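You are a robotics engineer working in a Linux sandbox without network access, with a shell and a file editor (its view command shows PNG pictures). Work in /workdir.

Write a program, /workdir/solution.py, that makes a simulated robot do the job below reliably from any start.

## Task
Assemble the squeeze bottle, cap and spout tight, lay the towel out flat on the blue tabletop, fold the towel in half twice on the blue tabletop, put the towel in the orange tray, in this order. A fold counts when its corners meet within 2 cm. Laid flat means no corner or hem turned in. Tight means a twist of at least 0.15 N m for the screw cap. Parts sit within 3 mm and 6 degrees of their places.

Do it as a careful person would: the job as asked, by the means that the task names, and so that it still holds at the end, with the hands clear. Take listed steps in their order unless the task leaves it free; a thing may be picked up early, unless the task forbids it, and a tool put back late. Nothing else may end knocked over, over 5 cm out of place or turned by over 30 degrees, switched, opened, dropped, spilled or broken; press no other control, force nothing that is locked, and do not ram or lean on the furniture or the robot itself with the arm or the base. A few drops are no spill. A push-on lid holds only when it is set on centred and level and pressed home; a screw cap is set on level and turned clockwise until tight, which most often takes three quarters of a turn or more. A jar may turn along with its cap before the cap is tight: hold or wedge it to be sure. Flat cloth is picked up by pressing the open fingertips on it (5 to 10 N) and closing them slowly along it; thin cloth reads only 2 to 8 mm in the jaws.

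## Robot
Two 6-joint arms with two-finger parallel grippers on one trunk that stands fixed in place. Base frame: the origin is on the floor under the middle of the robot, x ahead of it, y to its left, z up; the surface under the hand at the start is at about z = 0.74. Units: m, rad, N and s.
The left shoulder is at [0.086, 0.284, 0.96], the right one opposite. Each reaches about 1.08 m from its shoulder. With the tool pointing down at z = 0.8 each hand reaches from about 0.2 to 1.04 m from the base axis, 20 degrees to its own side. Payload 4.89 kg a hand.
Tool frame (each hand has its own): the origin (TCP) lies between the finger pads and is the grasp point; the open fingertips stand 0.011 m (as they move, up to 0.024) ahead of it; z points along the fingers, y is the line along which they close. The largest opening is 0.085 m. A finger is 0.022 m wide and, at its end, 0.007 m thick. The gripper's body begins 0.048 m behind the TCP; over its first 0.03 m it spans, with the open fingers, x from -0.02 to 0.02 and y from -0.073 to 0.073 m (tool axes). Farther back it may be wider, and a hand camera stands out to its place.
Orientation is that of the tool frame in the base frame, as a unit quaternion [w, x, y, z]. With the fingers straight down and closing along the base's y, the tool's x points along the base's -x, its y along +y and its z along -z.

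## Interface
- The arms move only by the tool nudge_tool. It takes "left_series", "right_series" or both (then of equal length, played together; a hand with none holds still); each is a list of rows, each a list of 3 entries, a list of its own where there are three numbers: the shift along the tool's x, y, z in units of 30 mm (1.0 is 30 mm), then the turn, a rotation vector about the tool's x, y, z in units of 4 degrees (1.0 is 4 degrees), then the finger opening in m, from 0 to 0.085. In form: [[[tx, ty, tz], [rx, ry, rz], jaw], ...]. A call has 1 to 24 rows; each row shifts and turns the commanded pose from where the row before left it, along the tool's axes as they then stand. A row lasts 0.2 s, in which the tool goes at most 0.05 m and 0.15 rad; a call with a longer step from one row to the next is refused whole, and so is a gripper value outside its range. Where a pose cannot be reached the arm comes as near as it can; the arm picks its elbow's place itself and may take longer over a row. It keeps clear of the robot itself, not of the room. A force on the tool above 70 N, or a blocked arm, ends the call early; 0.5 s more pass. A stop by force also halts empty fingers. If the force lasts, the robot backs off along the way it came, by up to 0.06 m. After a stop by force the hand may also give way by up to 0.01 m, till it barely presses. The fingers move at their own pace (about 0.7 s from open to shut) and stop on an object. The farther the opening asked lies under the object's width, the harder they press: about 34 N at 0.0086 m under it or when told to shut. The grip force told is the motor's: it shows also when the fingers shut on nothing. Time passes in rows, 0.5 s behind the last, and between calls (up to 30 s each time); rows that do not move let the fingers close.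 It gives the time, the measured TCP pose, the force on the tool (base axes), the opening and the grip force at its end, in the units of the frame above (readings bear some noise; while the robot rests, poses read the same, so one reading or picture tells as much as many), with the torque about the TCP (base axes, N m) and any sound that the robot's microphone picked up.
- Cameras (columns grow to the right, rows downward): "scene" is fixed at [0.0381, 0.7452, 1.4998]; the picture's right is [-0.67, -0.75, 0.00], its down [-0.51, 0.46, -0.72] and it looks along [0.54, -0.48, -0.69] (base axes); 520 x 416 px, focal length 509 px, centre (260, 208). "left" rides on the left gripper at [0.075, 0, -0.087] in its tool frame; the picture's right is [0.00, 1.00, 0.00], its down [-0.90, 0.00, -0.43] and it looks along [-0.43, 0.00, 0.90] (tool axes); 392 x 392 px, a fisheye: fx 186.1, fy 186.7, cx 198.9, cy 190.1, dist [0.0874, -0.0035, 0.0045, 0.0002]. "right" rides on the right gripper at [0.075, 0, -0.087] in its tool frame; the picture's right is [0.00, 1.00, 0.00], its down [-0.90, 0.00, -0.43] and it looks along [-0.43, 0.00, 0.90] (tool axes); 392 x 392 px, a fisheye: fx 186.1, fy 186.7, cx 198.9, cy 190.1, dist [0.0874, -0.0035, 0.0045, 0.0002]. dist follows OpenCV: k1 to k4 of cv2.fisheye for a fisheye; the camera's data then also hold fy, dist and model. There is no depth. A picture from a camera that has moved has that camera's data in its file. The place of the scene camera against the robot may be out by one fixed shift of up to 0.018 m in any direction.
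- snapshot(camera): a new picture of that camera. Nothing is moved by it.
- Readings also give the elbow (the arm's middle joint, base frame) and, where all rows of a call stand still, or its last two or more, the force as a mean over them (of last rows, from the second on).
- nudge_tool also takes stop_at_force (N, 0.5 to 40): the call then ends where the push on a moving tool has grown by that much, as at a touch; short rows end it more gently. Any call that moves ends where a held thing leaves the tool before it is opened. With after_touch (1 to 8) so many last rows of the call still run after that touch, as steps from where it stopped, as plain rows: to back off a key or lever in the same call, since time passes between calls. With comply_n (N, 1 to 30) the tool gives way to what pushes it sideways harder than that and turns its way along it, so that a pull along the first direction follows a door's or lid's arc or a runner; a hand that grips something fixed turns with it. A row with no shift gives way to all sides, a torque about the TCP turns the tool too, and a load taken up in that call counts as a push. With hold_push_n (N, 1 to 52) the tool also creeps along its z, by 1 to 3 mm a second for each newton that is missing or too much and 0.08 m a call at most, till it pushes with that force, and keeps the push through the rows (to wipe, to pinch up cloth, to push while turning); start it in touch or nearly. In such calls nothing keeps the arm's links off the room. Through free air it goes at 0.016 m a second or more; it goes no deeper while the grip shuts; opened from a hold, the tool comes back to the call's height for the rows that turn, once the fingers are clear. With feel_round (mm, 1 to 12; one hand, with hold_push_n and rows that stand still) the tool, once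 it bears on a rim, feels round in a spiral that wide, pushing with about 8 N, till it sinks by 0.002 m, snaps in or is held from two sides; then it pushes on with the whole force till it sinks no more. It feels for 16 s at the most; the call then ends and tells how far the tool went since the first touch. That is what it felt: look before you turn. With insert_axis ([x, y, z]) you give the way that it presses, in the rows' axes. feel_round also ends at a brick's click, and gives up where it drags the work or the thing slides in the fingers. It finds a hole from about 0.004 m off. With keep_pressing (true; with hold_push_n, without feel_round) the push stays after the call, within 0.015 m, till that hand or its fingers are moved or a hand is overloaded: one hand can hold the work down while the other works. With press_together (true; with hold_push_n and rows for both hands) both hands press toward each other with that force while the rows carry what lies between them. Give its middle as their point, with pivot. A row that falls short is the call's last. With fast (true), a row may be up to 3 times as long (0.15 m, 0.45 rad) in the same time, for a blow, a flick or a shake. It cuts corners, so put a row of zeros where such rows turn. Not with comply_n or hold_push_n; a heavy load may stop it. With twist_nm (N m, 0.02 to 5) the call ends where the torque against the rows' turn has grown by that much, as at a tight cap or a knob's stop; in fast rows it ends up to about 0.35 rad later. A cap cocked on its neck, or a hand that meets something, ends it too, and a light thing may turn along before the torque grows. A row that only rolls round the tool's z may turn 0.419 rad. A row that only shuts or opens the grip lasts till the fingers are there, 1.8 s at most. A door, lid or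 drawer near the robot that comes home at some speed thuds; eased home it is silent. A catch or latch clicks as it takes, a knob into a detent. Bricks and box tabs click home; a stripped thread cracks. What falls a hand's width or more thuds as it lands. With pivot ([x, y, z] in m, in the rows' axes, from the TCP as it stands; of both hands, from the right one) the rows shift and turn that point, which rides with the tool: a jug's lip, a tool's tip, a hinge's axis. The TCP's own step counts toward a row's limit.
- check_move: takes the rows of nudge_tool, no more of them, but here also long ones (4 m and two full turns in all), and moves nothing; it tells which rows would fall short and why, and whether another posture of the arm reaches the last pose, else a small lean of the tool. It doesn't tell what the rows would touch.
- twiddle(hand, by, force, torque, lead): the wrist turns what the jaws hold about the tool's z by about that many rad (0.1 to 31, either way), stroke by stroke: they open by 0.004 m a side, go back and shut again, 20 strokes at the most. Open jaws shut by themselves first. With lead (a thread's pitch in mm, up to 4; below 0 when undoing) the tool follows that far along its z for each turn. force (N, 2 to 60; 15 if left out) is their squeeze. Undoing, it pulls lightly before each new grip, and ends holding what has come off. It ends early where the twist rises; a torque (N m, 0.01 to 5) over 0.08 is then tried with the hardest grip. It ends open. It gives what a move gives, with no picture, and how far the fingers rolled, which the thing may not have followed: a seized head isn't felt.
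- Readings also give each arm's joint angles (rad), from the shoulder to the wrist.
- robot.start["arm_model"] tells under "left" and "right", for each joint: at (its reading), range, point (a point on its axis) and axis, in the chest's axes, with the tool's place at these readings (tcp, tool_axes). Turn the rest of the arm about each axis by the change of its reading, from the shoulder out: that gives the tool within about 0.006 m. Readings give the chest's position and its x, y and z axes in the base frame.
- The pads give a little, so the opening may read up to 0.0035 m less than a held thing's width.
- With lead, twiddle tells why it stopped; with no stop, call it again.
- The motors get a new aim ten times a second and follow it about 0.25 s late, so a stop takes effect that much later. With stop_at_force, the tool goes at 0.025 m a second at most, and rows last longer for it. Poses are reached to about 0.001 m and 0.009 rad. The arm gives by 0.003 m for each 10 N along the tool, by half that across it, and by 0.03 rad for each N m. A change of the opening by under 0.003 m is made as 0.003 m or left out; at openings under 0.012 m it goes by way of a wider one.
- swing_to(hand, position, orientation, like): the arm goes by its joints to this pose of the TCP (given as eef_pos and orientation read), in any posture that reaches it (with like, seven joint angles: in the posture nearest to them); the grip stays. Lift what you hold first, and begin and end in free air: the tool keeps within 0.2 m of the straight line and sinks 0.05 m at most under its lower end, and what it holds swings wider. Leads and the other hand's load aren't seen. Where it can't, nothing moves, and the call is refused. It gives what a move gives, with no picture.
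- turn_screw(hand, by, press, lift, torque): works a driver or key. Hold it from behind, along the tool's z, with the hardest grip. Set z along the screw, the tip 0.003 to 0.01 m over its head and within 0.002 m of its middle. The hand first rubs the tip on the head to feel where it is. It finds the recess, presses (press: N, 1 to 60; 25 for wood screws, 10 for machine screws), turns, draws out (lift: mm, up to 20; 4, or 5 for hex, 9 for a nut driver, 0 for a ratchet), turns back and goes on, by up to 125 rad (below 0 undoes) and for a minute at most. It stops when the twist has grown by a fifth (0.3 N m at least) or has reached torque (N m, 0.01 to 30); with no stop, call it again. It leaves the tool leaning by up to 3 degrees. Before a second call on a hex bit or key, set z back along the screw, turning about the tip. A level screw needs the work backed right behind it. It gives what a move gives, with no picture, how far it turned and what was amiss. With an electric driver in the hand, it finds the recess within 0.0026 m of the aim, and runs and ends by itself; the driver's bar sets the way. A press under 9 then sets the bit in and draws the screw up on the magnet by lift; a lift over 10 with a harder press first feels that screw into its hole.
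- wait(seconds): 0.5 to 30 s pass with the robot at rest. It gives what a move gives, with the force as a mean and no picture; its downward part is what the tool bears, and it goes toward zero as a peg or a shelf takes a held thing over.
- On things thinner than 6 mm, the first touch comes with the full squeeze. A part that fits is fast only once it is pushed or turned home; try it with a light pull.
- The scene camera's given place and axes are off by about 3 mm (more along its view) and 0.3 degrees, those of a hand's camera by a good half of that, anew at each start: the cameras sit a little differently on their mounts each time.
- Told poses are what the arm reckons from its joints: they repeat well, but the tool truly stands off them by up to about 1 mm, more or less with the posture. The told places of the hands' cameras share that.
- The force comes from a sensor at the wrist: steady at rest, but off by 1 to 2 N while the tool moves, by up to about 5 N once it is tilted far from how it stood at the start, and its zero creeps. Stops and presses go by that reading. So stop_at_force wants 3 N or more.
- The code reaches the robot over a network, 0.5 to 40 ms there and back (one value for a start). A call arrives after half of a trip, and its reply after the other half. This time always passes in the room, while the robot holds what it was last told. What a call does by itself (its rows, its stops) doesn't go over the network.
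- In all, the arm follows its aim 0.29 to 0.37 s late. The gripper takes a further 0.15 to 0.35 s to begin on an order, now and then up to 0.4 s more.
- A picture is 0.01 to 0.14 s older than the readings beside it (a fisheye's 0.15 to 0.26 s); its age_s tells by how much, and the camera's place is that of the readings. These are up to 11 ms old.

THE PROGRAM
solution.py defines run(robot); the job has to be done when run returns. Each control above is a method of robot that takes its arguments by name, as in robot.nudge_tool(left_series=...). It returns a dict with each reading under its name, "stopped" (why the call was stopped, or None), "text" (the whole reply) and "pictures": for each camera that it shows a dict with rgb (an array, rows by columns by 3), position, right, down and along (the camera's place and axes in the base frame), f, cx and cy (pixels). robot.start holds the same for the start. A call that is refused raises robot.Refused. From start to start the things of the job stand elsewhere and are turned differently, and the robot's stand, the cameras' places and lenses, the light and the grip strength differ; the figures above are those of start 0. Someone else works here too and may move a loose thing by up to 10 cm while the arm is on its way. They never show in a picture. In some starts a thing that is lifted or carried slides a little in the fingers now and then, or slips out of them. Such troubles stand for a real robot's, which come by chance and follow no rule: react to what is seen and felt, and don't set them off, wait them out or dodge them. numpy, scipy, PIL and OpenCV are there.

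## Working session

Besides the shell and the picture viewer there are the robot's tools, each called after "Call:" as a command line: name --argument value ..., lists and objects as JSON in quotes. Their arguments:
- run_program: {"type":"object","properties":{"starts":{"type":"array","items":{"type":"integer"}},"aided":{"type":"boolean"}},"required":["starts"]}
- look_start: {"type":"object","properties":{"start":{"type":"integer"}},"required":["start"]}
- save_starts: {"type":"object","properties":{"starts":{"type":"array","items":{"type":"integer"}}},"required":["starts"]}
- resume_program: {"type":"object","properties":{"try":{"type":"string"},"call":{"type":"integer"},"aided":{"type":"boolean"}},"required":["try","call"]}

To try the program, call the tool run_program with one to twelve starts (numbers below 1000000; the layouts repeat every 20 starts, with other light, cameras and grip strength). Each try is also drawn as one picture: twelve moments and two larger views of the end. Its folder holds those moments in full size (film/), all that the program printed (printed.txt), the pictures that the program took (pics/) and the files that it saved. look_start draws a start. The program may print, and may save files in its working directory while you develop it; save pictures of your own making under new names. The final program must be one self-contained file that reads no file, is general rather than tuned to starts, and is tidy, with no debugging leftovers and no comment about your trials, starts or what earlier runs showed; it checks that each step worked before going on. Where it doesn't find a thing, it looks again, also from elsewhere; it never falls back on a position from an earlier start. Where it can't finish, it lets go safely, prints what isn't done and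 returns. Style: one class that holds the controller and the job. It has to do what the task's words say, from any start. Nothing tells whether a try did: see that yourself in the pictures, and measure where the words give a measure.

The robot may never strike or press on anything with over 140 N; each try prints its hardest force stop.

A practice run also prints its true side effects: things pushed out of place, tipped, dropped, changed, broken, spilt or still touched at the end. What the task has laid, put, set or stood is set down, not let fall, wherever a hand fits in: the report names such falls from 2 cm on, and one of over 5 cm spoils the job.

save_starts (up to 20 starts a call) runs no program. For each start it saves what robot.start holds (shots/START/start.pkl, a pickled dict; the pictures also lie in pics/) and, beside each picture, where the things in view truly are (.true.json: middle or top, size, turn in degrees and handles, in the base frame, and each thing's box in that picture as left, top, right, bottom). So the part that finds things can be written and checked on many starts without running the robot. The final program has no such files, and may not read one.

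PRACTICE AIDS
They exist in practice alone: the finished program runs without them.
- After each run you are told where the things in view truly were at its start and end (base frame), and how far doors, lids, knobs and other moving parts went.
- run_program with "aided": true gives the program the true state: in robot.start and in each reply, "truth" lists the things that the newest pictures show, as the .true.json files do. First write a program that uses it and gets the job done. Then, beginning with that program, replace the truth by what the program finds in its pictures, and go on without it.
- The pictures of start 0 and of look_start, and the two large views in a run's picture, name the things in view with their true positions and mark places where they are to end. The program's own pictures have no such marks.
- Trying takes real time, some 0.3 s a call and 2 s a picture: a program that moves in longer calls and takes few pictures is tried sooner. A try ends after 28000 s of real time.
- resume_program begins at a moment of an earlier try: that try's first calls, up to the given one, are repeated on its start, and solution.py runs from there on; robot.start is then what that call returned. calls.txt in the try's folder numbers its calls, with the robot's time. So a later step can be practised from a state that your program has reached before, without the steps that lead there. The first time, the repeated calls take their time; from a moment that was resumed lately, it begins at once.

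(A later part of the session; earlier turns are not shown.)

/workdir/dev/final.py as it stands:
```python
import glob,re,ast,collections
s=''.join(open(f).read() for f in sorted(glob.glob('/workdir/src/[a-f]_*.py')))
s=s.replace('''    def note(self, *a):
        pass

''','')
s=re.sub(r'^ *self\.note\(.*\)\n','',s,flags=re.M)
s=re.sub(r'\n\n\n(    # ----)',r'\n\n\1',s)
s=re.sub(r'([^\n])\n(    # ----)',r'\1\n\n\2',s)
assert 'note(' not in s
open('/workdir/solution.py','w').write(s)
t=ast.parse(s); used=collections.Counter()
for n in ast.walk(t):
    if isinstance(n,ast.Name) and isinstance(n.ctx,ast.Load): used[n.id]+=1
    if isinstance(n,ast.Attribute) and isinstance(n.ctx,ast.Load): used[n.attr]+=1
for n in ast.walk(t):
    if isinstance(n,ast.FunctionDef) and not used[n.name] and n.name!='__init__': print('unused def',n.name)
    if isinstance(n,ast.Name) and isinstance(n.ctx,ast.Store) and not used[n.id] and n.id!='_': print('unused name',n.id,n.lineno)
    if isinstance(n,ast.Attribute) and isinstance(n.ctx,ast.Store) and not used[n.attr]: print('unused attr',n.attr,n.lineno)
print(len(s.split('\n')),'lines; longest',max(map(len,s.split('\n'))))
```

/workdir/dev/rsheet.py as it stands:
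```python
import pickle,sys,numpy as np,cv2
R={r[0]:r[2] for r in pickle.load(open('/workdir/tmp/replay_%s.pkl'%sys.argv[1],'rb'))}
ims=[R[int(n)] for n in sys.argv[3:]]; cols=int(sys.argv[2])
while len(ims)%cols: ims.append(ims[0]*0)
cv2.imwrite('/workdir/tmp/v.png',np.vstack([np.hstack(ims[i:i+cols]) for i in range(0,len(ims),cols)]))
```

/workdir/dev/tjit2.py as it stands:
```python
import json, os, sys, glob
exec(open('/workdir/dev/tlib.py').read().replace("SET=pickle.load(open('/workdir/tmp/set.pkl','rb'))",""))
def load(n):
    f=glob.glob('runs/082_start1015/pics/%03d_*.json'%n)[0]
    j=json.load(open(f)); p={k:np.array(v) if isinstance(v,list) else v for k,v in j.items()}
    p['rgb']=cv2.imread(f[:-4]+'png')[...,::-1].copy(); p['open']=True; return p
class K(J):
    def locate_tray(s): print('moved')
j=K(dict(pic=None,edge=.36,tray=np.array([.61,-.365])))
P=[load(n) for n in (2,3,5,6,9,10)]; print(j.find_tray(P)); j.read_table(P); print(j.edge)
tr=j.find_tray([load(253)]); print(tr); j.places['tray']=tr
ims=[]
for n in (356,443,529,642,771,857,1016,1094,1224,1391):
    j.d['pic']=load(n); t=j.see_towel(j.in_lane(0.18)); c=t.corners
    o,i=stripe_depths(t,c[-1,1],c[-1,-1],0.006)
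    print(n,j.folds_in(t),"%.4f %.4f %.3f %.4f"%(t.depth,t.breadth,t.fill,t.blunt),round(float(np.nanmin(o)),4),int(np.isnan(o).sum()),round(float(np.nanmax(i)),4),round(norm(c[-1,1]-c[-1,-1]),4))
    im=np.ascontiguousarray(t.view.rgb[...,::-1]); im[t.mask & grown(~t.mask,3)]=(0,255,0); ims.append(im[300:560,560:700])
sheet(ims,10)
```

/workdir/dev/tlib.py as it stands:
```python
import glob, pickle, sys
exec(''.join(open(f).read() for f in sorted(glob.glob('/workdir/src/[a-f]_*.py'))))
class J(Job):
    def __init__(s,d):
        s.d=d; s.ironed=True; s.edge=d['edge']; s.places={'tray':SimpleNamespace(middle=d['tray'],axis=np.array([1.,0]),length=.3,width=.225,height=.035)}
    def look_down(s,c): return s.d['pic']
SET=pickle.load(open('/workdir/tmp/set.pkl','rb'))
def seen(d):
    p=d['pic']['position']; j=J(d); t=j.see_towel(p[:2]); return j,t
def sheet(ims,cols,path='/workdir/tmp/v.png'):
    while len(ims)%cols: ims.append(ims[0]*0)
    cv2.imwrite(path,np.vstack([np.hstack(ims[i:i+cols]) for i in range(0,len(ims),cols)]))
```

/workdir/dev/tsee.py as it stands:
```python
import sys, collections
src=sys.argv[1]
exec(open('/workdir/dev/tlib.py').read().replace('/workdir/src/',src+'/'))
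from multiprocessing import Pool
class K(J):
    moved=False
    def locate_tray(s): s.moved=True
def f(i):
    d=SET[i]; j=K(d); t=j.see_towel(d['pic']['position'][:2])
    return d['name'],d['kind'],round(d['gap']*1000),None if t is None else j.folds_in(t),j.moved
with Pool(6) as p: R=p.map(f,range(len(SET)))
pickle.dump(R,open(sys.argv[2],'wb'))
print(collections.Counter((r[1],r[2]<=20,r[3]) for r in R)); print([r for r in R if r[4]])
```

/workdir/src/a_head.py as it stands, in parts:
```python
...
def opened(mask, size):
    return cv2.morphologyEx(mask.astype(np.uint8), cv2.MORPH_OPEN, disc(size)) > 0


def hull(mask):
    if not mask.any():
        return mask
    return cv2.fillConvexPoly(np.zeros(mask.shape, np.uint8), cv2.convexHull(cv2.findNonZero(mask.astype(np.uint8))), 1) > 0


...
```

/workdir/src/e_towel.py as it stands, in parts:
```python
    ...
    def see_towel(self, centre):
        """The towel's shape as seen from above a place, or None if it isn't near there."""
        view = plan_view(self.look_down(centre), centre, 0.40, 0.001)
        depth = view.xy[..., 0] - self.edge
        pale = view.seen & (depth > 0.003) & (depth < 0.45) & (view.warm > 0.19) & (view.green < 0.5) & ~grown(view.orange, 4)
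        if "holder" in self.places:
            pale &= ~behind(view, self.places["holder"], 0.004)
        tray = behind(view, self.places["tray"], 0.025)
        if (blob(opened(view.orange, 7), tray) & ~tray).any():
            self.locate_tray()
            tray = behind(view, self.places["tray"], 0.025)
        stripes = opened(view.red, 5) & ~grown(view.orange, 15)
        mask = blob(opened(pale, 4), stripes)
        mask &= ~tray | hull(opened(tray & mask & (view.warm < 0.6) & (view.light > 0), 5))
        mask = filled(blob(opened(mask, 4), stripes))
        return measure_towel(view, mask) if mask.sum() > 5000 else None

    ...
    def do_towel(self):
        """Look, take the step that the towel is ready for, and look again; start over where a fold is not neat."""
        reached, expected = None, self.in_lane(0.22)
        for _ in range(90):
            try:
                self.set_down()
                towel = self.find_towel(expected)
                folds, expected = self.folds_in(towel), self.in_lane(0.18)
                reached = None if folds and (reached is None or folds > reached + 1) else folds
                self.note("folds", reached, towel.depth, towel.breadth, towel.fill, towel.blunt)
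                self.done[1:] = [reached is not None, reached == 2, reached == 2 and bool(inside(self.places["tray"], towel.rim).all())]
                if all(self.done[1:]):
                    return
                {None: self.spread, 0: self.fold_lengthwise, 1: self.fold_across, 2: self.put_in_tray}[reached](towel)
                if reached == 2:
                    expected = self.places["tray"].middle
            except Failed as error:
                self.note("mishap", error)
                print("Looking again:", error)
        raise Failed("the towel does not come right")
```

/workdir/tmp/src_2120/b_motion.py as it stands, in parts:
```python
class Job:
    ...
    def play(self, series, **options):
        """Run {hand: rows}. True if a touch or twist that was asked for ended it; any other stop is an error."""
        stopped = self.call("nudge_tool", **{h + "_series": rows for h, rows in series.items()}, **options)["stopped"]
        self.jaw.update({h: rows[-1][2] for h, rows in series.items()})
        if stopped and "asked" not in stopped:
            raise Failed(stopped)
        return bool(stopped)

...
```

View /workdir/runs/082_start1009/film.png

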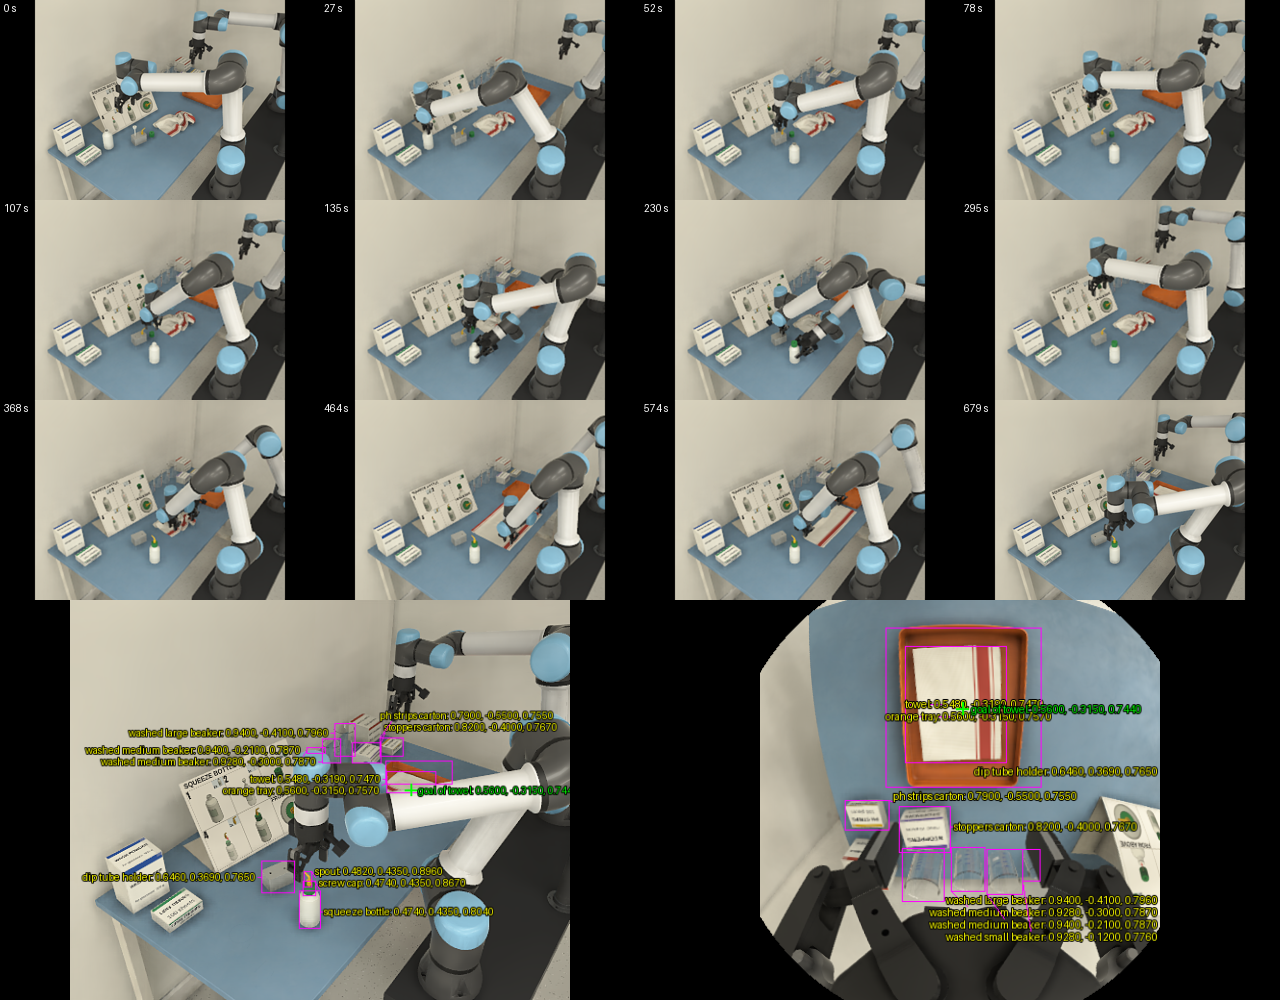

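```bash
cd /workdir && python3 - <<'EOF'
def edit(p,*pairs):
    s=open(p).read()
    for a,b in pairs:
        assert s.count(a)==1,(s.count(a),a)
        s=s.replace(a,b)
    open(p,'w').write(s)
edit('src/e_towel.py',('hull(opened(tray & mask & (view.warm < 0.6) & (view.light > 0), 5))','hull(tray & opened(mask & (view.warm < 0.6) & (view.light > 0), 5))'),
 ('for _ in range(90):','for _ in range(130):'),
 ('''        """The towel's shape as seen from above a place, or None if it isn't near there."""''',
  '''        """The towel's shape as seen from above a place, or None if it isn't near there.

        In and round the tray, whose shadow is tinted, only bright cloth counts.
        """'''))
edit('src/b_motion.py',('''        if stopped and "asked" not in stopped:''','''        if stopped and "asked" not in stopped and "feel_round" not in options:'''))
EOF
python3 dev/tjit2.py; python3 dev/tsee.py /workdir/src tmp/d.pkl; python3 -c "
import pickle
a={x[0]:x for x in pickle.load(open('/workdir/tmp/c.pkl','rb'))};b=pickle.load(open('/workdir/tmp/d.pkl','rb'))
print([(a[y[0]][:4],y[3]) for y in b if y[0] in a and a[y[0]][3]!=y[3]])"
```

```text
namespace(middle=array([ 0.6125, -0.365 ]), axis=array([ 1.000000e+00, -6.123234e-17]), length=0.2925, width=0.2275, height=0.035)
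0.3637499999999999
namespace(middle=array([ 0.6125 , -0.36625]), axis=array([ 1.000000e+00, -6.123234e-17]), length=0.2925, width=0.215, height=0.035)
356 1 0.1641 0.4520 0.975 0.0116 0.021 0 0.042 0.4329
443 1 0.1665 0.4530 0.957 0.0115 0.021 0 0.042 0.4377
529 1 0.1660 0.4531 0.965 0.0116 0.021 0 0.043 0.436
642 1 0.1660 0.4531 0.965 0.0118 0.021 0 0.042 0.4348
771 1 0.1665 0.4550 0.943 0.0181 0.021 0 0.043 0.4348
857 1 0.1646 0.4540 0.962 0.0131 0.021 0 0.043 0.4326
1016 1 0.1672 0.4491 0.950 0.0129 0.021 0 0.042 0.4356
1094 1 0.1656 0.4521 0.960 0.0120 0.021 0 0.042 0.4332
1224 1 0.1647 0.4474 0.957 0.0153 0.019 0 0.042 0.4358
1391 1 0.1645 0.4511 0.972 0.0105 0.021 0 0.042 0.4368
Counter({('flat', True, 0): 232, ('strip', True, 1): 158, ('fold', True, 2): 122, ('fold', False, None): 68, ('flat', True, None): 56, ('fold', True, None): 19, ('fold', False, 2): 6, ('strip', False, 1): 5, ('strip', False, None): 4, ('strip', True, None): 3})
[]
[(('057_321:098', 'flat', 0, None), 0), (('057_321:110', 'flat', 0, None), 0), (('060_345:459', 'flat', 0, None), 0)]
```

```bash
cd /workdir && python3 dev/replay.py 082_1005 .67,.05 170 2000; echo; python3 dev/replay.py 082_1007 .67,0 230 2000; echo; python3 dev/replay.py 082_1003 .72,.05 150 2000
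```

```text
174 t383 None 0.102 0.201 0.730 0.0455; 176 t386 None 0.199 0.290 0.750 0.0570; 189 t434 None 0.200 0.305 0.746 0.0717; 191 t436 None 0.198 0.304 0.759 0.0676; 210 t491 None 0.275 0.439 0.616 0.1383; 229 t560 None 0.275 0.460 0.551 0.1267; 244 t592 None 0.303 0.418 0.666 0.1579; 261 t631 None 0.301 0.449 0.909 0.0254 o10; 277 t681 None 0.262 0.447 0.961 0.0163 o01; 288 t711 0 0.321 0.452 0.966 0.0191 o11; 301 t750 0 0.322 0.450 0.968 0.0134 o11; 314 t791 1 0.164 0.457 0.965 0.0130 o10 m1; 329 t825 None 0.182 0.428 0.860 0.0317; 346 t871 None 0.296 0.453 0.923 0.0155 o10; 361 t915 None 0.251 0.441 0.992 0.0083 o01; 371 t946 0 0.322 0.445 0.982 0.0083 o11; 383 t975 0 0.322 0.447 0.981 0.0095 o11; 396 t1005 1 0.166 0.458 0.953 0.0178 o10 m1; 411 t1037 None 0.184 0.440 0.844 0.0300; 426 t1089 None 0.291 0.446 0.971 0.0090 o10; 440 t1132 None 0.254 0.444 0.989 0.0091 o01; 450 t1160 0 0.324 0.445 0.978 0.0086 o11; 462 t0 0 0.324 0.446 0.975 0.0083 o11; 475 t0 1 0.167 0.455 0.952 0.0124 o10 m1; 492 t0 2 0.228 0.168 0.976 0.0073 r0 h1; 494 t0 none; 512 t0 2 0.226 0.166 1.000 0.0062 r0 h1; 514 t0 2 0.226 0.166 0.996 0.0062 r0 h1

238 t479 none; 240 t486 None 0.188 0.091 0.736 0.0560 r1 h0; 248 t518 None 0.138 0.203 0.811 0.0575; 255 t531 None 0.227 0.443 0.679 0.1150; 272 t578 None 0.138 0.202 0.813 0.0578; 274 t594 None 0.188 0.291 0.761 0.0606; 290 t631 None 0.309 0.419 0.882 0.0490; 307 t669 None 0.317 0.447 0.906 0.0217 o10; 325 t732 None 0.254 0.445 0.987 0.0097 o01; 334 t758 0 0.323 0.446 0.981 0.0094 o11; 347 t791 0 0.323 0.446 0.981 0.0090 o11; 360 t830 1 0.166 0.453 0.966 0.0136 o10 m1; 377 t874 None 0.245 0.181 0.911 0.0288 r0 h0; 395 t926 None 0.289 0.336 0.682 0.1421; 409 t970 None 0.241 0.398 0.675 0.1131; 426 t1011 None 0.332 0.382 0.784 0.1247; 440 t1042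 None 0.317 0.427 0.894 0.0460; 455 t1077 None 0.316 0.447 0.919 0.0298 o10; 470 t1128 None 0.250 0.445 0.985 0.0098 o01; 479 t1153 0 0.324 0.446 0.976 0.0084 o11; 491 t1180 0 0.321 0.449 0.979 0.0085 o11; 506 t0 1 0.167 0.454 0.958 0.0110 o10 m1; 523 t0 2 0.230 0.166 0.975 0.0082 r0 h1; 525 t0 None 0.196 0.130 0.839 0.0686 r1 h0; 541 t0 2 0.228 0.166 0.990 0.0066 r0 h1; 543 t0 2 0.227 0.166 0.990 0.0055 r0 h1

154 t312 None 0.319 0.442 0.546 0.1090; 156 t313 None 0.254 0.235 0.698 0.0720; 158 t317 None 0.252 0.236 0.691 0.0749; 170 t375 None 0.317 0.441 0.549 0.1084; 186 t442 None 0.146 0.135 0.864 0.0294 r1 h0; 188 t451 None 0.190 0.287 0.742 0.0733; 201 t506 None 0.201 0.311 0.791 0.0633; 213 t550 None 0.209 0.349 0.765 0.0681; 229 t588 None 0.206 0.447 0.881 0.0436; 244 t618 None 0.307 0.453 0.925 0.0173 o10; 260 t678 None 0.255 0.444 0.989 0.0056 o01; 270 t716 0 0.322 0.447 0.978 0.0106 o11; 285 t749 0 0.322 0.446 0.980 0.0098 o11; 298 t790 1 0.164 0.453 0.969 0.0098 o10 m1; 315 t0 2 0.233 0.165 0.975 0.0115 r0 h1; 317 t0 none; 328 t0 2 0.232 0.164 0.975 0.0101 r0 h1; 330 t0 none; 348 t0 2 0.226 0.166 0.983 0.0072 r0 h1; 350 t0 2 0.226 0.166 0.983 0.0075 r0 h1
```

```bash
cd /workdir && python3 dev/final.py && python3 -m py_compile solution.py && cp solution.py tmp/final_083.py && cp -r src tmp/src_2340 && diff tmp/final_082.py solution.py
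```

```text
1573 lines; longest 171
444,445c444,445
< def behind(view, box):
<     """Where a box that stands on the table covers a plan view."""
---
> def behind(view, box, margin):
>     """Where a box that stands on the table, with a margin round it, covers a plan view."""
447c447
<     return np.any([inside(box, view.xy + (view.eye[:2] - view.xy) * s, 0.004) for s in shares], axis=0)
---
>     return np.any([inside(box, view.xy + (view.eye[:2] - view.xy) * s, margin) for s in shares], axis=0)
622c622
<         if stopped and "asked" not in stopped:
---
>         if stopped and "asked" not in stopped and "feel_round" not in options:
1207c1207,1210
<         """The towel's shape as seen from above a place, or None if it isn't near there."""
---
>         """The towel's shape as seen from above a place, or None if it isn't near there.
> 
>         In and round the tray, whose shadow is tinted, only bright cloth counts.
>         """
1212,1214c1215,1217
<             pale &= ~behind(view, self.places["holder"])
<         tray = behind(view, self.places["tray"])
<         if (blob(opened(view.orange, 7), tray) & (clearance(view, tray) > 0.025)).any():
---
>             pale &= ~behind(view, self.places["holder"], 0.004)
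>         tray = behind(view, self.places["tray"], 0.025)
>         if (blob(opened(view.orange, 7), tray) & ~tray).any():
1216c1219
<             tray = behind(view, self.places["tray"])
---
>             tray = behind(view, self.places["tray"], 0.025)
1219c1222
<         mask &= ~tray | hull(opened(tray & mask & (view.warm < 0.6) & (view.light > 0), 5))
---
>         mask &= ~tray | hull(tray & opened(mask & (view.warm < 0.6) & (view.light > 0), 5))
1528c1531
<         for _ in range(90):
---
>         for _ in range(130):
```

Call:
run_program --starts '[1035,1037,1039,1032,1021,1033,1020,1022,1028,1031,1038,1025]'

```text
start 1035: the program ran to its end; ended at 715 s after 294 calls; force stops 0; side effects: none; picture: runs/083_start1035/film.png
truly, at the start (base frame, m): squeeze bottle middle [0.523, 0.213, 0.804], turned -120.0 degrees; dip tube middle [0.766, 0.285, 0.806], turned -106.0 degrees; screw cap middle [0.563, 0.328, 0.752], turned 133.0 degrees; spout middle [0.747, 0.234, 0.806], turned -106.0 degrees; towel middle [0.645, -0.003, 0.761], its own corners [[0.583, -0.047, 0.741], [0.634, -0.113, 0.741], [0.64, 0.101, 0.741], [0.62, 0.107, 0.742]], 24% lying open; blue tabletop top [0.72, 0.0, 0.74], turned 90.0 degrees; tray top [0.61, -0.365, 0.744], turned -90.0 degrees; dip tube holder middle [0.759, 0.262, 0.765], turned -106.0 degrees; orange tray middle [0.61, -0.365, 0.757], turned -90.0 degrees; lens tissues carton middle [0.84, 0.59, 0.757], turned -93.0 degrees
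truly, at the end (base frame, m): squeeze bottle middle [0.524, 0.445, 0.804], turned -119.0 degrees; screw cap middle [0.524, 0.445, 0.867], turned 52.0 degrees; spout middle [0.533, 0.446, 0.896], turned 1.0 degrees; towel middle [0.6, -0.368, 0.748], its own corners [[0.5, -0.449, 0.745], [0.497, -0.444, 0.749], [0.496, -0.444, 0.751], [0.495, -0.443, 0.753]], 26% lying open; blue tabletop top [0.72, 0.0, 0.74], turned 90.0 degrees; tray top [0.61, -0.365, 0.744], turned -90.0 degrees; orange tray middle [0.61, -0.365, 0.757], turned -90.0 degrees; stoppers carton middle [0.87, -0.45, 0.767], turned -84.0 degrees; washed medium beaker middle [0.978, -0.35, 0.787], turned -77.0 degrees; ph strips carton middle [0.84, -0.6, 0.755], turned -87.0 degrees; washed large beaker middle [0.99, -0.46, 0.796], turned -66.0 degrees; washed medium beaker middle [0.99, -0.26, 0.787], turned -88.0 degrees; washed small beaker middle [0.978, -0.17, 0.776], turned -99.0 degrees
The job is done.

start 1037: the program ran to its end; ended at 791 s after 294 calls; force stops 0; side effects: none; picture: runs/083_start1037/film.png
truly, at the start (base frame, m): squeeze bottle middle [0.404, 0.158, 0.804], turned -83.0 degrees; dip tube middle [0.75, 0.197, 0.806], turned -86.0 degrees; screw cap middle [0.536, 0.298, 0.752], turned -101.0 degrees; spout middle [0.749, 0.142, 0.806], turned -86.0 degrees; towel middle [0.577, -0.051, 0.756], its own corners [[0.504, -0.088, 0.741], [0.537, -0.158, 0.746], [0.626, 0.059, 0.741], [0.597, 0.099, 0.741]], 26% lying open; blue tabletop top [0.67, -0.1, 0.74], turned 90.0 degrees; tray top [0.56, -0.465, 0.744], turned -90.0 degrees; dip tube holder middle [0.751, 0.173, 0.765], turned -86.0 degrees; lens tissues carton middle [0.79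, 0.49, 0.757], turned -93.0 degrees; squeeze bottle leaflet middle [0.907, 0.15, 0.873], turned -91.0 degrees
truly, at the end (base frame, m): squeeze bottle middle [0.452, 0.389, 0.804], turned -91.0 degrees; screw cap middle [0.452, 0.389, 0.867], turned -158.0 degrees; spout middle [0.461, 0.389, 0.896], turned -2.0 degrees; towel middle [0.557, -0.467, 0.747], its own corners [[0.454, -0.544, 0.747], [0.455, -0.541, 0.745], [0.451, -0.537, 0.766], [0.458, -0.532, 0.748]], 26% lying open; blue tabletop top [0.67, -0.1, 0.74], turned 90.0 degrees; tray top [0.56, -0.465, 0.744], turned -90.0 degrees; orange tray middle [0.56, -0.465, 0.757], turned -90.0 degrees; stoppers carton middle [0.82, -0.55, 0.767], turned -84.0 degrees; washed medium beaker middle [0.928, -0.45, 0.787], turned -77.0 degrees; ph strips carton middle [0.79, -0.7, 0.755], turned -87.0 degrees; washed large beaker middle [0.94, -0.56, 0.796], turned -66.0 degrees; washed medium beaker middle [0.94, -0.36, 0.787], turned -88.0 degrees; washed small beaker middle [0.928, -0.27, 0.776], turned -99.0 degrees
Looking again: the towel is not in the fingers
The job is done.

start 1039: the program ran to its end; ended at 587 s after 242 calls; force stops 0; side effects: none; picture: runs/083_start1039/film.png
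truly, at the start (base frame, m): squeeze bottle middle [0.539, 0.102, 0.804], turned -130.0 degrees; dip tube middle [0.756, 0.256, 0.806], turned -60.0 degrees; screw cap middle [0.916, 0.267, 0.752], turned -115.0 degrees; spout middle [0.78, 0.207, 0.806], turned -60.0 degrees; towel middle [0.704, -0.059, 0.757], its own corners [[0.633, -0.117, 0.741], [0.701, -0.177, 0.741], [0.711, 0.067, 0.741], [0.67, 0.088, 0.741]], 26% lying open; blue tabletop top [0.82, -0.1, 0.74], turned 90.0 degrees; tray top [0.71, -0.465, 0.744], turned -90.0 degrees; dip tube holder middle [0.769, 0.235, 0.765], turned -60.0 degrees
truly, at the end (base frame, m): squeeze bottle middle [0.621, 0.289, 0.804], turned -130.0 degrees; screw cap middle [0.621, 0.289, 0.867], turned -132.0 degrees; spout middle [0.629, 0.289, 0.896], turned 0.0 degrees; towel middle [0.705, -0.465, 0.748], its own corners [[0.602, -0.542, 0.745], [0.603, -0.535, 0.747], [0.597, -0.54, 0.748], [0.6, -0.538, 0.75]], 26% lying open; blue tabletop top [0.82, -0.1, 0.74], turned 90.0 degrees; tray top [0.71, -0.465, 0.744], turned -90.0 degrees; orange tray middle [0.71, -0.465, 0.757], turned -90.0 degrees; stoppers carton middle [0.97, -0.55, 0.767], turned -84.0 degrees; washed medium beaker middle [1.078, -0.45, 0.787], turned -77.0 degrees; ph strips carton middle [0.94, -0.7, 0.755], turned -87.0 degrees; washed large beaker middle [1.09, -0.56, 0.796], turned -66.0 degrees; washed medium beaker middle [1.09, -0.36, 0.787], turned -88.0 degrees; washed small beaker middle [1.078, -0.27, 0.776], turned -99.0 degrees
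Looking again: a pose is out of reach
The job is done.

start 1032: the program ran to its end; ended at 735 s after 289 calls; force stops 0; side effects: none; picture: runs/083_start1032/film.png
truly, at the start (base frame, m): squeeze bottle middle [0.69, 0.318, 0.804], turned -126.0 degrees; dip tube middle [0.871, 0.258, 0.806], turned -72.0 degrees; screw cap middle [0.824, 0.367, 0.752], turned -108.0 degrees; spout middle [0.884, 0.205, 0.806], turned -72.0 degrees; towel middle [0.685, 0.089, 0.757], its own corners [[0.644, 0.021, 0.741], [0.694, -0.031, 0.743], [0.704, 0.226, 0.741], [0.571, 0.205, 0.741]], 30% lying open; blue tabletop top [0.82, 0.0, 0.74], turned 90.0 degrees; tray top [0.71, -0.365, 0.744], turned -90.0 degrees; orange tray middle [0.71, -0.365, 0.757], turned -90.0 degrees
truly, at the end (base frame, m): squeeze bottle middle [0.62, 0.387, 0.804], turned -126.0 degrees; screw cap middle [0.62, 0.387, 0.867], turned -142.0 degrees; spout middle [0.628, 0.387, 0.896], turned -2.0 degrees; towel middle [0.699, -0.368, 0.747], its own corners [[0.6, -0.449, 0.745], [0.598, -0.444, 0.745], [0.595, -0.443, 0.749], [0.594, -0.441, 0.75]], 27% lying open; blue tabletop top [0.82, 0.0, 0.74], turned 90.0 degrees; tray top [0.71, -0.365, 0.744], turned -90.0 degrees; orange tray middle [0.71, -0.365, 0.757], turned -90.0 degrees; stoppers carton middle [0.97, -0.45, 0.767], turned -84.0 degrees; washed medium beaker middle [1.078, -0.35, 0.787], turned -77.0 degrees; ph strips carton middle [0.94, -0.6, 0.755], turned -87.0 degrees; washed large beaker middle [1.09, -0.46, 0.796], turned -66.0 degrees; washed medium beaker middle [1.09, -0.26, 0.787], turned -88.0 degrees; washed small beaker middle [1.078, -0.17, 0.776], turned -99.0 degrees
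Looking again: the towel is not in the fingers
The job is done.

start 1021: the program ran to its end; ended at 653 s after 256 calls; force stops 0; side effects: none; picture: runs/083_start1021/film.png
truly, at the start (base frame, m): squeeze bottle middle [0.709, 0.279, 0.804], turned -47.0 degrees; dip tube middle [0.813, 0.19, 0.806], turned -91.0 degrees; screw cap middle [0.541, 0.322, 0.752], turned -48.0 degrees; spout middle [0.808, 0.135, 0.806], turned -91.0 degrees; towel middle [0.66, -0.019, 0.758], its own corners [[0.591, -0.079, 0.741], [0.664, -0.137, 0.741], [0.642, 0.078, 0.741], [0.619, 0.098, 0.741]], 26% lying open; blue tabletop top [0.77, -0.05, 0.74], turned 90.0 degrees; tray top [0.66, -0.415, 0.744], turned -90.0 degrees; dip tube holder middle [0.813, 0.166, 0.765], turned -91.0 degrees; orange tray middle [0.66, -0.415, 0.757], turned -90.0 degrees
truly, at the end (base frame, m): squeeze bottle middle [0.662, 0.344, 0.804], turned -51.0 degrees; screw cap middle [0.662, 0.344, 0.867], turned -76.0 degrees; spout middle [0.67, 0.344, 0.896], turned 0.0 degrees; towel middle [0.652, -0.42, 0.747], its own corners [[0.553, -0.502, 0.745], [0.554, -0.498, 0.747], [0.55, -0.495, 0.749], [0.548, -0.494, 0.75]], 26% lying open; blue tabletop top [0.77, -0.05, 0.74], turned 90.0 degrees; tray top [0.66, -0.415, 0.744], turned -90.0 degrees; orange tray middle [0.66, -0.415, 0.757], turned -90.0 degrees; stoppers carton middle [0.92, -0.5, 0.767], turned -84.0 degrees; washed medium beaker middle [1.028, -0.4, 0.787], turned -77.0 degrees; ph strips carton middle [0.89, -0.65, 0.755], turned -87.0 degrees; washed large beaker middle [1.04, -0.51, 0.796], turned -66.0 degrees; washed medium beaker middle [1.04, -0.31, 0.787], turned -88.0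 degrees; washed small beaker middle [1.028, -0.22, 0.776], turned -99.0 degrees
Looking again: stopped in row 7 (right hand): the held thing left the tool; the commanded pose is now the measured one
The job is done.

start 1033: the program ran to its end; ended at 663 s after 275 calls; force stops 0; side effects: none; picture: runs/083_start1033/film.png
truly, at the start (base frame, m): squeeze bottle middle [0.606, 0.296, 0.804], turned 128.0 degrees; dip tube middle [0.806, 0.298, 0.806], turned -103.0 degrees; screw cap middle [0.717, 0.259, 0.752], turned 17.0 degrees; spout middle [0.79, 0.246, 0.806], turned -103.0 degrees; towel middle [0.679, 0.034, 0.758], its own corners [[0.578, 0.003, 0.741], [0.64, -0.066, 0.741], [0.734, 0.152, 0.741], [0.671, 0.176, 0.741]], 26% lying open; blue tabletop top [0.77, -0.05, 0.74], turned 90.0 degrees; tray top [0.66, -0.415, 0.744], turned -90.0 degrees; orange tray middle [0.66, -0.415, 0.757], turned -90.0 degrees; dip tube holder middle [0.8, 0.275, 0.765], turned -103.0 degrees
truly, at the end (base frame, m): squeeze bottle middle [0.572, 0.335, 0.804], turned 130.0 degrees; screw cap middle [0.572, 0.335, 0.867], turned -2.0 degrees; spout middle [0.58, 0.335, 0.896], turned -1.0 degrees; towel middle [0.65, -0.422, 0.747], its own corners [[0.552, -0.504, 0.745], [0.549, -0.5, 0.745], [0.547, -0.499, 0.749], [0.548, -0.496, 0.756]], 27% lying open; blue tabletop top [0.77, -0.05, 0.74], turned 90.0 degrees; tray top [0.66, -0.415, 0.744], turned -90.0 degrees; orange tray middle [0.66, -0.415, 0.757], turned -90.0 degrees; stoppers carton middle [0.92, -0.5, 0.767], turned -84.0 degrees; washed medium beaker middle [1.028, -0.4, 0.787], turned -77.0 degrees; ph strips carton middle [0.89, -0.65, 0.755], turned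 -87.0 degrees; washed large beaker middle [1.04, -0.51, 0.796], turned -66.0 degrees; washed medium beaker middle [1.04, -0.31, 0.787], turned -88.0 degrees; washed small beaker middle [1.028, -0.22, 0.776], turned -99.0 degrees
The job is done.

start 1020: the program ran to its end; ended at 700 s after 287 calls; force stops 0; side effects: none; picture: runs/083_start1020/film.png
truly, at the start (base frame, m): squeeze bottle middle [0.739, 0.541, 0.804], turned -37.0 degrees; dip tube middle [0.734, 0.434, 0.806], turned -59.0 degrees; screw cap middle [0.469, 0.439, 0.752], turned -122.0 degrees; spout middle [0.759, 0.385, 0.806], turned -59.0 degrees; towel middle [0.65, 0.091, 0.76], its own corners [[0.599, 0.023, 0.741], [0.655, -0.021, 0.743], [0.639, 0.209, 0.741], [0.576, 0.231, 0.741]], 28% lying open; blue tabletop top [0.72, 0.05, 0.74], turned 90.0 degrees; tray top [0.61, -0.315, 0.744], turned -90.0 degrees; dip tube holder middle [0.747, 0.413, 0.765], turned -59.0 degrees
truly, at the end (base frame, m): squeeze bottle middle [0.59, 0.434, 0.804], turned -43.0 degrees; screw cap middle [0.59, 0.434, 0.867], turned -179.0 degrees; spout middle [0.599, 0.434, 0.896], turned -1.0 degrees; towel middle [0.603, -0.316, 0.748], its own corners [[0.494, -0.248, 0.747], [0.495, -0.25, 0.751], [0.496, -0.245, 0.745], [0.497, -0.246, 0.747]], 26% lying open; blue tabletop top [0.72, 0.05, 0.74], turned 90.0 degrees; tray top [0.61, -0.315, 0.744], turned -90.0 degrees; orange tray middle [0.61, -0.315, 0.757], turned -90.0 degrees; stoppers carton middle [0.87, -0.4, 0.767], turned -84.0 degrees; washed medium beaker middle [0.978, -0.3, 0.787], turned -77.0 degrees; ph strips carton middle [0.84, -0.55, 0.755], turned -87.0 degrees; washed large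 beaker middle [0.99, -0.41, 0.796], turned -66.0 degrees; washed medium beaker middle [0.99, -0.21, 0.787], turned -88.0 degrees; washed small beaker middle [0.978, -0.12, 0.776], turned -99.0 degrees
The job is done.

start 1022: the program ran to its end; ended at 2755 s after 1005 calls; force stops 0; side effects: none; picture: runs/083_start1022/film.png
truly, at the start (base frame, m): squeeze bottle middle [0.644, 0.335, 0.804], turned -56.0 degrees; dip tube middle [0.761, 0.293, 0.806], turned -125.0 degrees; screw cap middle [0.47, 0.34, 0.752], turned -121.0 degrees; spout middle [0.727, 0.251, 0.806], turned -125.0 degrees; towel middle [0.616, 0.037, 0.759], its own corners [[0.534, 0.012, 0.741], [0.553, -0.058, 0.752], [0.684, 0.139, 0.741], [0.577, 0.173, 0.741]], 29% lying open; blue tabletop top [0.72, 0.0, 0.74], turned 90.0 degrees; tray top [0.61, -0.365, 0.744], turned -90.0 degrees; dip tube holder middle [0.747, 0.273, 0.765], turned -125.0 degrees; orange tray middle [0.61, -0.365, 0.757], turned -90.0 degrees
truly, at the end (base frame, m): squeeze bottle middle [0.575, 0.404, 0.804], turned -59.0 degrees; screw cap middle [0.575, 0.404, 0.867], turned 163.0 degrees; spout middle [0.583, 0.404, 0.896], turned 0.0 degrees; towel middle [0.602, -0.37, 0.748], its own corners [[0.498, -0.445, 0.755], [0.498, -0.444, 0.756], [0.504, -0.449, 0.745], [0.5, -0.444, 0.747]], 26% lying open; blue tabletop top [0.72, 0.0, 0.74], turned 90.0 degrees; tray top [0.61, -0.365, 0.744], turned -90.0 degrees; orange tray middle [0.61, -0.365, 0.757], turned -90.0 degrees; stoppers carton middle [0.87, -0.45, 0.767], turned -84.0 degrees; washed medium beaker middle [0.978, -0.35, 0.787], turned -77.0 degrees; ph strips carton middle [0.84, -0.6, 0.755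], turned -87.0 degrees; washed large beaker middle [0.99, -0.46, 0.796], turned -66.0 degrees; washed medium beaker middle [0.99, -0.26, 0.787], turned -88.0 degrees; washed small beaker middle [0.978, -0.17, 0.776], turned -99.0 degrees
Looking again: stopped in row 6 (right hand): the held thing left the tool; the commanded pose is now the measured one
Looking again: the towel is not in the fingers
Looking again: the layers are not evenly in the fingers
Looking again: the towel is not in the fingers
The job is done.

start 1028: the program ran to its end; ended at 1599 s after 606 calls; force stops 0; side effects: none; picture: runs/083_start1028/film.png
truly, at the start (base frame, m): squeeze bottle middle [0.769, 0.507, 0.804], turned -169.0 degrees; dip tube middle [0.853, 0.354, 0.806], turned -82.0 degrees; screw cap middle [0.878, 0.471, 0.752], turned 98.0 degrees; spout middle [0.856, 0.299, 0.806], turned -82.0 degrees; towel middle [0.715, 0.13, 0.758], its own corners [[0.654, 0.076, 0.741], [0.708, 0.01, 0.742], [0.744, 0.239, 0.741], [0.645, 0.209, 0.741]], 27% lying open; blue tabletop top [0.77, 0.05, 0.74], turned 90.0 degrees; tray top [0.66, -0.315, 0.744], turned -90.0 degrees; dip tube holder middle [0.856, 0.33, 0.765], turned -82.0 degrees; orange tray middle [0.66, -0.315, 0.757], turned -90.0 degrees; lens tissues carton middle [0.89, 0.64, 0.757], turned -93.0 degrees
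truly, at the end (base frame, m): squeeze bottle middle [0.573, 0.439, 0.804], turned -173.0 degrees; screw cap middle [0.573, 0.439, 0.867], turned 97.0 degrees; spout middle [0.581, 0.439, 0.896], turned 0.0 degrees; towel middle [0.648, -0.315, 0.747], its own corners [[0.548, -0.234, 0.745], [0.548, -0.238, 0.747], [0.543, -0.239, 0.748], [0.542, -0.242, 0.75]], 27% lying open; blue tabletop top [0.77, 0.05, 0.74], turned 90.0 degrees; tray top [0.66, -0.315, 0.744], turned -90.0 degrees; orange tray middle [0.66, -0.315, 0.757], turned -90.0 degrees; stoppers carton middle [0.92, -0.4, 0.767], turned -84.0 degrees; washed medium beaker middle [1.028, -0.3, 0.787], turned -77.0 degrees; ph strips carton middle [0.89, -0.55, 0.755], turned -87.0 degrees; washed large beaker middle [1.04, -0.41, 0.796], turned -66.0 degrees; washed medium beaker middle [1.04, -0.21, 0.787], turned -88.0 degrees; washed small beaker middle [1.028, -0.12, 0.776], turned -99.0 degrees
Looking again: the layers are not evenly in the fingers
Looking again: the layers are not evenly in the fingers
Looking again: the layers are not evenly in the fingers
Looking again: the layers are not evenly in the fingers
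Looking again: the layers are not evenly in the fingers
Looking again: the towel is not in the fingers
The job is done.

start 1031: the program ran to its end; ended at 574 s after 237 calls; force stops 0; side effects: none; picture: runs/083_start1031/film.png
truly, at the start (base frame, m): squeeze bottle middle [0.563, 0.45, 0.804], turned 16.0 degrees; dip tube middle [0.825, 0.409, 0.806], turned -76.0 degrees; screw cap middle [0.699, 0.416, 0.752], turned -53.0 degrees; spout middle [0.835, 0.355, 0.806], turned -76.0 degrees; towel middle [0.66, 0.14, 0.759], its own corners [[0.598, 0.081, 0.741], [0.662, 0.02, 0.753], [0.663, 0.249, 0.741], [0.582, 0.251, 0.741]], 23% lying open; blue tabletop top [0.77, 0.1, 0.74], turned 90.0 degrees; tray top [0.66, -0.265, 0.744], turned -90.0 degrees; orange tray middle [0.66, -0.265, 0.757], turned -90.0 degrees
truly, at the end (base frame, m): squeeze bottle middle [0.538, 0.492, 0.804], turned 10.0 degrees; screw cap middle [0.538, 0.492, 0.867], turned -119.0 degrees; spout middle [0.547, 0.492, 0.896], turned 0.0 degrees; towel middle [0.654, -0.263, 0.748], its own corners [[0.554, -0.178, 0.748], [0.55, -0.192, 0.748], [0.552, -0.191, 0.747], [0.55, -0.19, 0.745]], 27% lying open; blue tabletop top [0.77, 0.1, 0.74], turned 90.0 degrees; tray top [0.66, -0.265, 0.744], turned -90.0 degrees; orange tray middle [0.66, -0.265, 0.757], turned -90.0 degrees; stoppers carton middle [0.92, -0.35, 0.767], turned -84.0 degrees; washed medium beaker middle [1.028, -0.25, 0.787], turned -77.0 degrees; ph strips carton middle [0.89, -0.5, 0.755], turned -87.0 degrees; washed large beaker middle [1.04, -0.36, 0.796], turned -66.0 degrees; washed medium beaker middle [1.04, -0.16, 0.787], turned -88.0 degrees; washed small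 beaker middle [1.028, -0.07, 0.776], turned -99.0 degrees
The job is done.

start 1038: the program ran to its end; ended at 2034 s after 783 calls; force stops 0; side effects: none; picture: runs/083_start1038/film.png
truly, at the start (base frame, m): squeeze bottle middle [0.613, 0.221, 0.804], turned -1.0 degrees; dip tube middle [0.803, 0.286, 0.806], turned -84.0 degrees; screw cap middle [0.551, 0.282, 0.752], turned 87.0 degrees; spout middle [0.805, 0.232, 0.806], turned -84.0 degrees; towel middle [0.66, -0.02, 0.758], its own corners [[0.575, -0.059, 0.741], [0.616, -0.124, 0.741], [0.677, 0.09, 0.741], [0.625, 0.116, 0.741]], 28% lying open; blue tabletop top [0.77, -0.05, 0.74], turned 90.0 degrees; tray top [0.66, -0.415, 0.744], turned -90.0 degrees; dip tube holder middle [0.805, 0.263, 0.765], turned -84.0 degrees; squeeze bottle leaflet middle [0.973, 0.145, 0.873], turned -89.0 degrees; lens tissues carton middle [0.89, 0.54, 0.757], turned -93.0 degrees
truly, at the end (base frame, m): squeeze bottle middle [0.57, 0.416, 0.804], turned -7.0 degrees; screw cap middle [0.57, 0.416, 0.867], turned 3.0 degrees; spout middle [0.578, 0.416, 0.896], turned 0.0 degrees; towel middle [0.65, -0.417, 0.748], its own corners [[0.546, -0.492, 0.747], [0.547, -0.491, 0.745], [0.548, -0.485, 0.763], [0.545, -0.489, 0.748]], 25% lying open; blue tabletop top [0.77, -0.05, 0.74], turned 90.0 degrees; tray top [0.657, -0.414, 0.744], turned -89.0 degrees; orange tray middle [0.657, -0.414, 0.757], turned -89.0 degrees; stoppers carton middle [0.92, -0.5, 0.767], turned -84.0 degrees; washed medium beaker middle [1.028, -0.4, 0.787], turned -77.0 degrees; ph strips carton middle [0.89, -0.65, 0.755], turned -87.0 degrees; washed large beaker middle [1.04, -0.51,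 0.796], turned -66.0 degrees; washed medium beaker middle [1.04, -0.31, 0.787], turned -88.0 degrees; washed small beaker middle [1.028, -0.22, 0.776], turned -99.0 degrees
Looking again: stopped in row 4 (left hand): the held thing left the tool; the commanded pose is now the measured one
Looking again: the layers are not evenly in the fingers
Looking again: stopped in row 4 (right hand): the held thing left the tool; the commanded pose is now the measured one
The job is done.

start 1025: the program ran to its end; ended at 599 s after 247 calls; force stops 0; side effects: none; picture: runs/083_start1025/film.png
truly, at the start (base frame, m): squeeze bottle middle [0.573, 0.497, 0.804], turned -69.0 degrees; dip tube middle [0.697, 0.352, 0.806], turned -124.0 degrees; screw cap middle [0.459, 0.248, 0.752], turned -114.0 degrees; spout middle [0.663, 0.309, 0.806], turned -124.0 degrees; towel middle [0.618, 0.1, 0.757], its own corners [[0.553, 0.05, 0.741], [0.592, -0.015, 0.741], [0.666, 0.214, 0.741], [0.572, 0.24, 0.741]], 30% lying open; blue tabletop top [0.67, 0.05, 0.74], turned 90.0 degrees; tray top [0.56, -0.315, 0.744], turned -90.0 degrees; dip tube holder middle [0.683, 0.332, 0.765], turned -124.0 degrees; orange tray middle [0.56, -0.315, 0.757], turned -90.0 degrees
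truly, at the end (base frame, m): squeeze bottle middle [0.474, 0.44, 0.804], turned -67.0 degrees; screw cap middle [0.474, 0.44, 0.867], turned -140.0 degrees; spout middle [0.483, 0.441, 0.896], turned 3.0 degrees; towel middle [0.553, -0.314, 0.748], its own corners [[0.449, -0.235, 0.747], [0.448, -0.245, 0.748], [0.45, -0.24, 0.747], [0.45, -0.239, 0.745]], 26% lying open; blue tabletop top [0.67, 0.05, 0.74], turned 90.0 degrees; tray top [0.56, -0.315, 0.744], turned -90.0 degrees; orange tray middle [0.56, -0.315, 0.757], turned -90.0 degrees; stoppers carton middle [0.82, -0.4, 0.767], turned -84.0 degrees; washed medium beaker middle [0.928, -0.3, 0.787], turned -77.0 degrees; ph strips carton middle [0.79, -0.55, 0.755], turned -87.0 degrees; washed large beaker middle [0.94, -0.41, 0.796], turned -66.0 degrees; washed medium beaker middle [0.94, -0.21, 0.787], turned -88.0 degrees; dip tube holder middle [0.683, 0.332, 0.765], turned -126.0 degrees; washed small beaker middle [0.928, -0.12, 0.776], turned -99.0 degrees
The job is done.
```

```bash
cd /workdir; cmp solution.py tmp/final_083.py && echo same; python3 -m py_compile solution.py && echo compiles; wc -l solution.py; grep -nE "truth|open\(|pickle|imwrite|\.save\(|start [0-9]|debug" solution.py | head -20; ls runs | tail -15; ls runs/083_start1037
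```

```text
same
compiles
1572 solution.py
082_start1016
082_start1017
082_start1019
083_start1020
083_start1021
083_start1022
083_start1025
083_start1028
083_start1031
083_start1032
083_start1033
083_start1035
083_start1037
083_start1038
083_start1039
calls.txt
film
film.png
pics
printed.txt
solution.py
```

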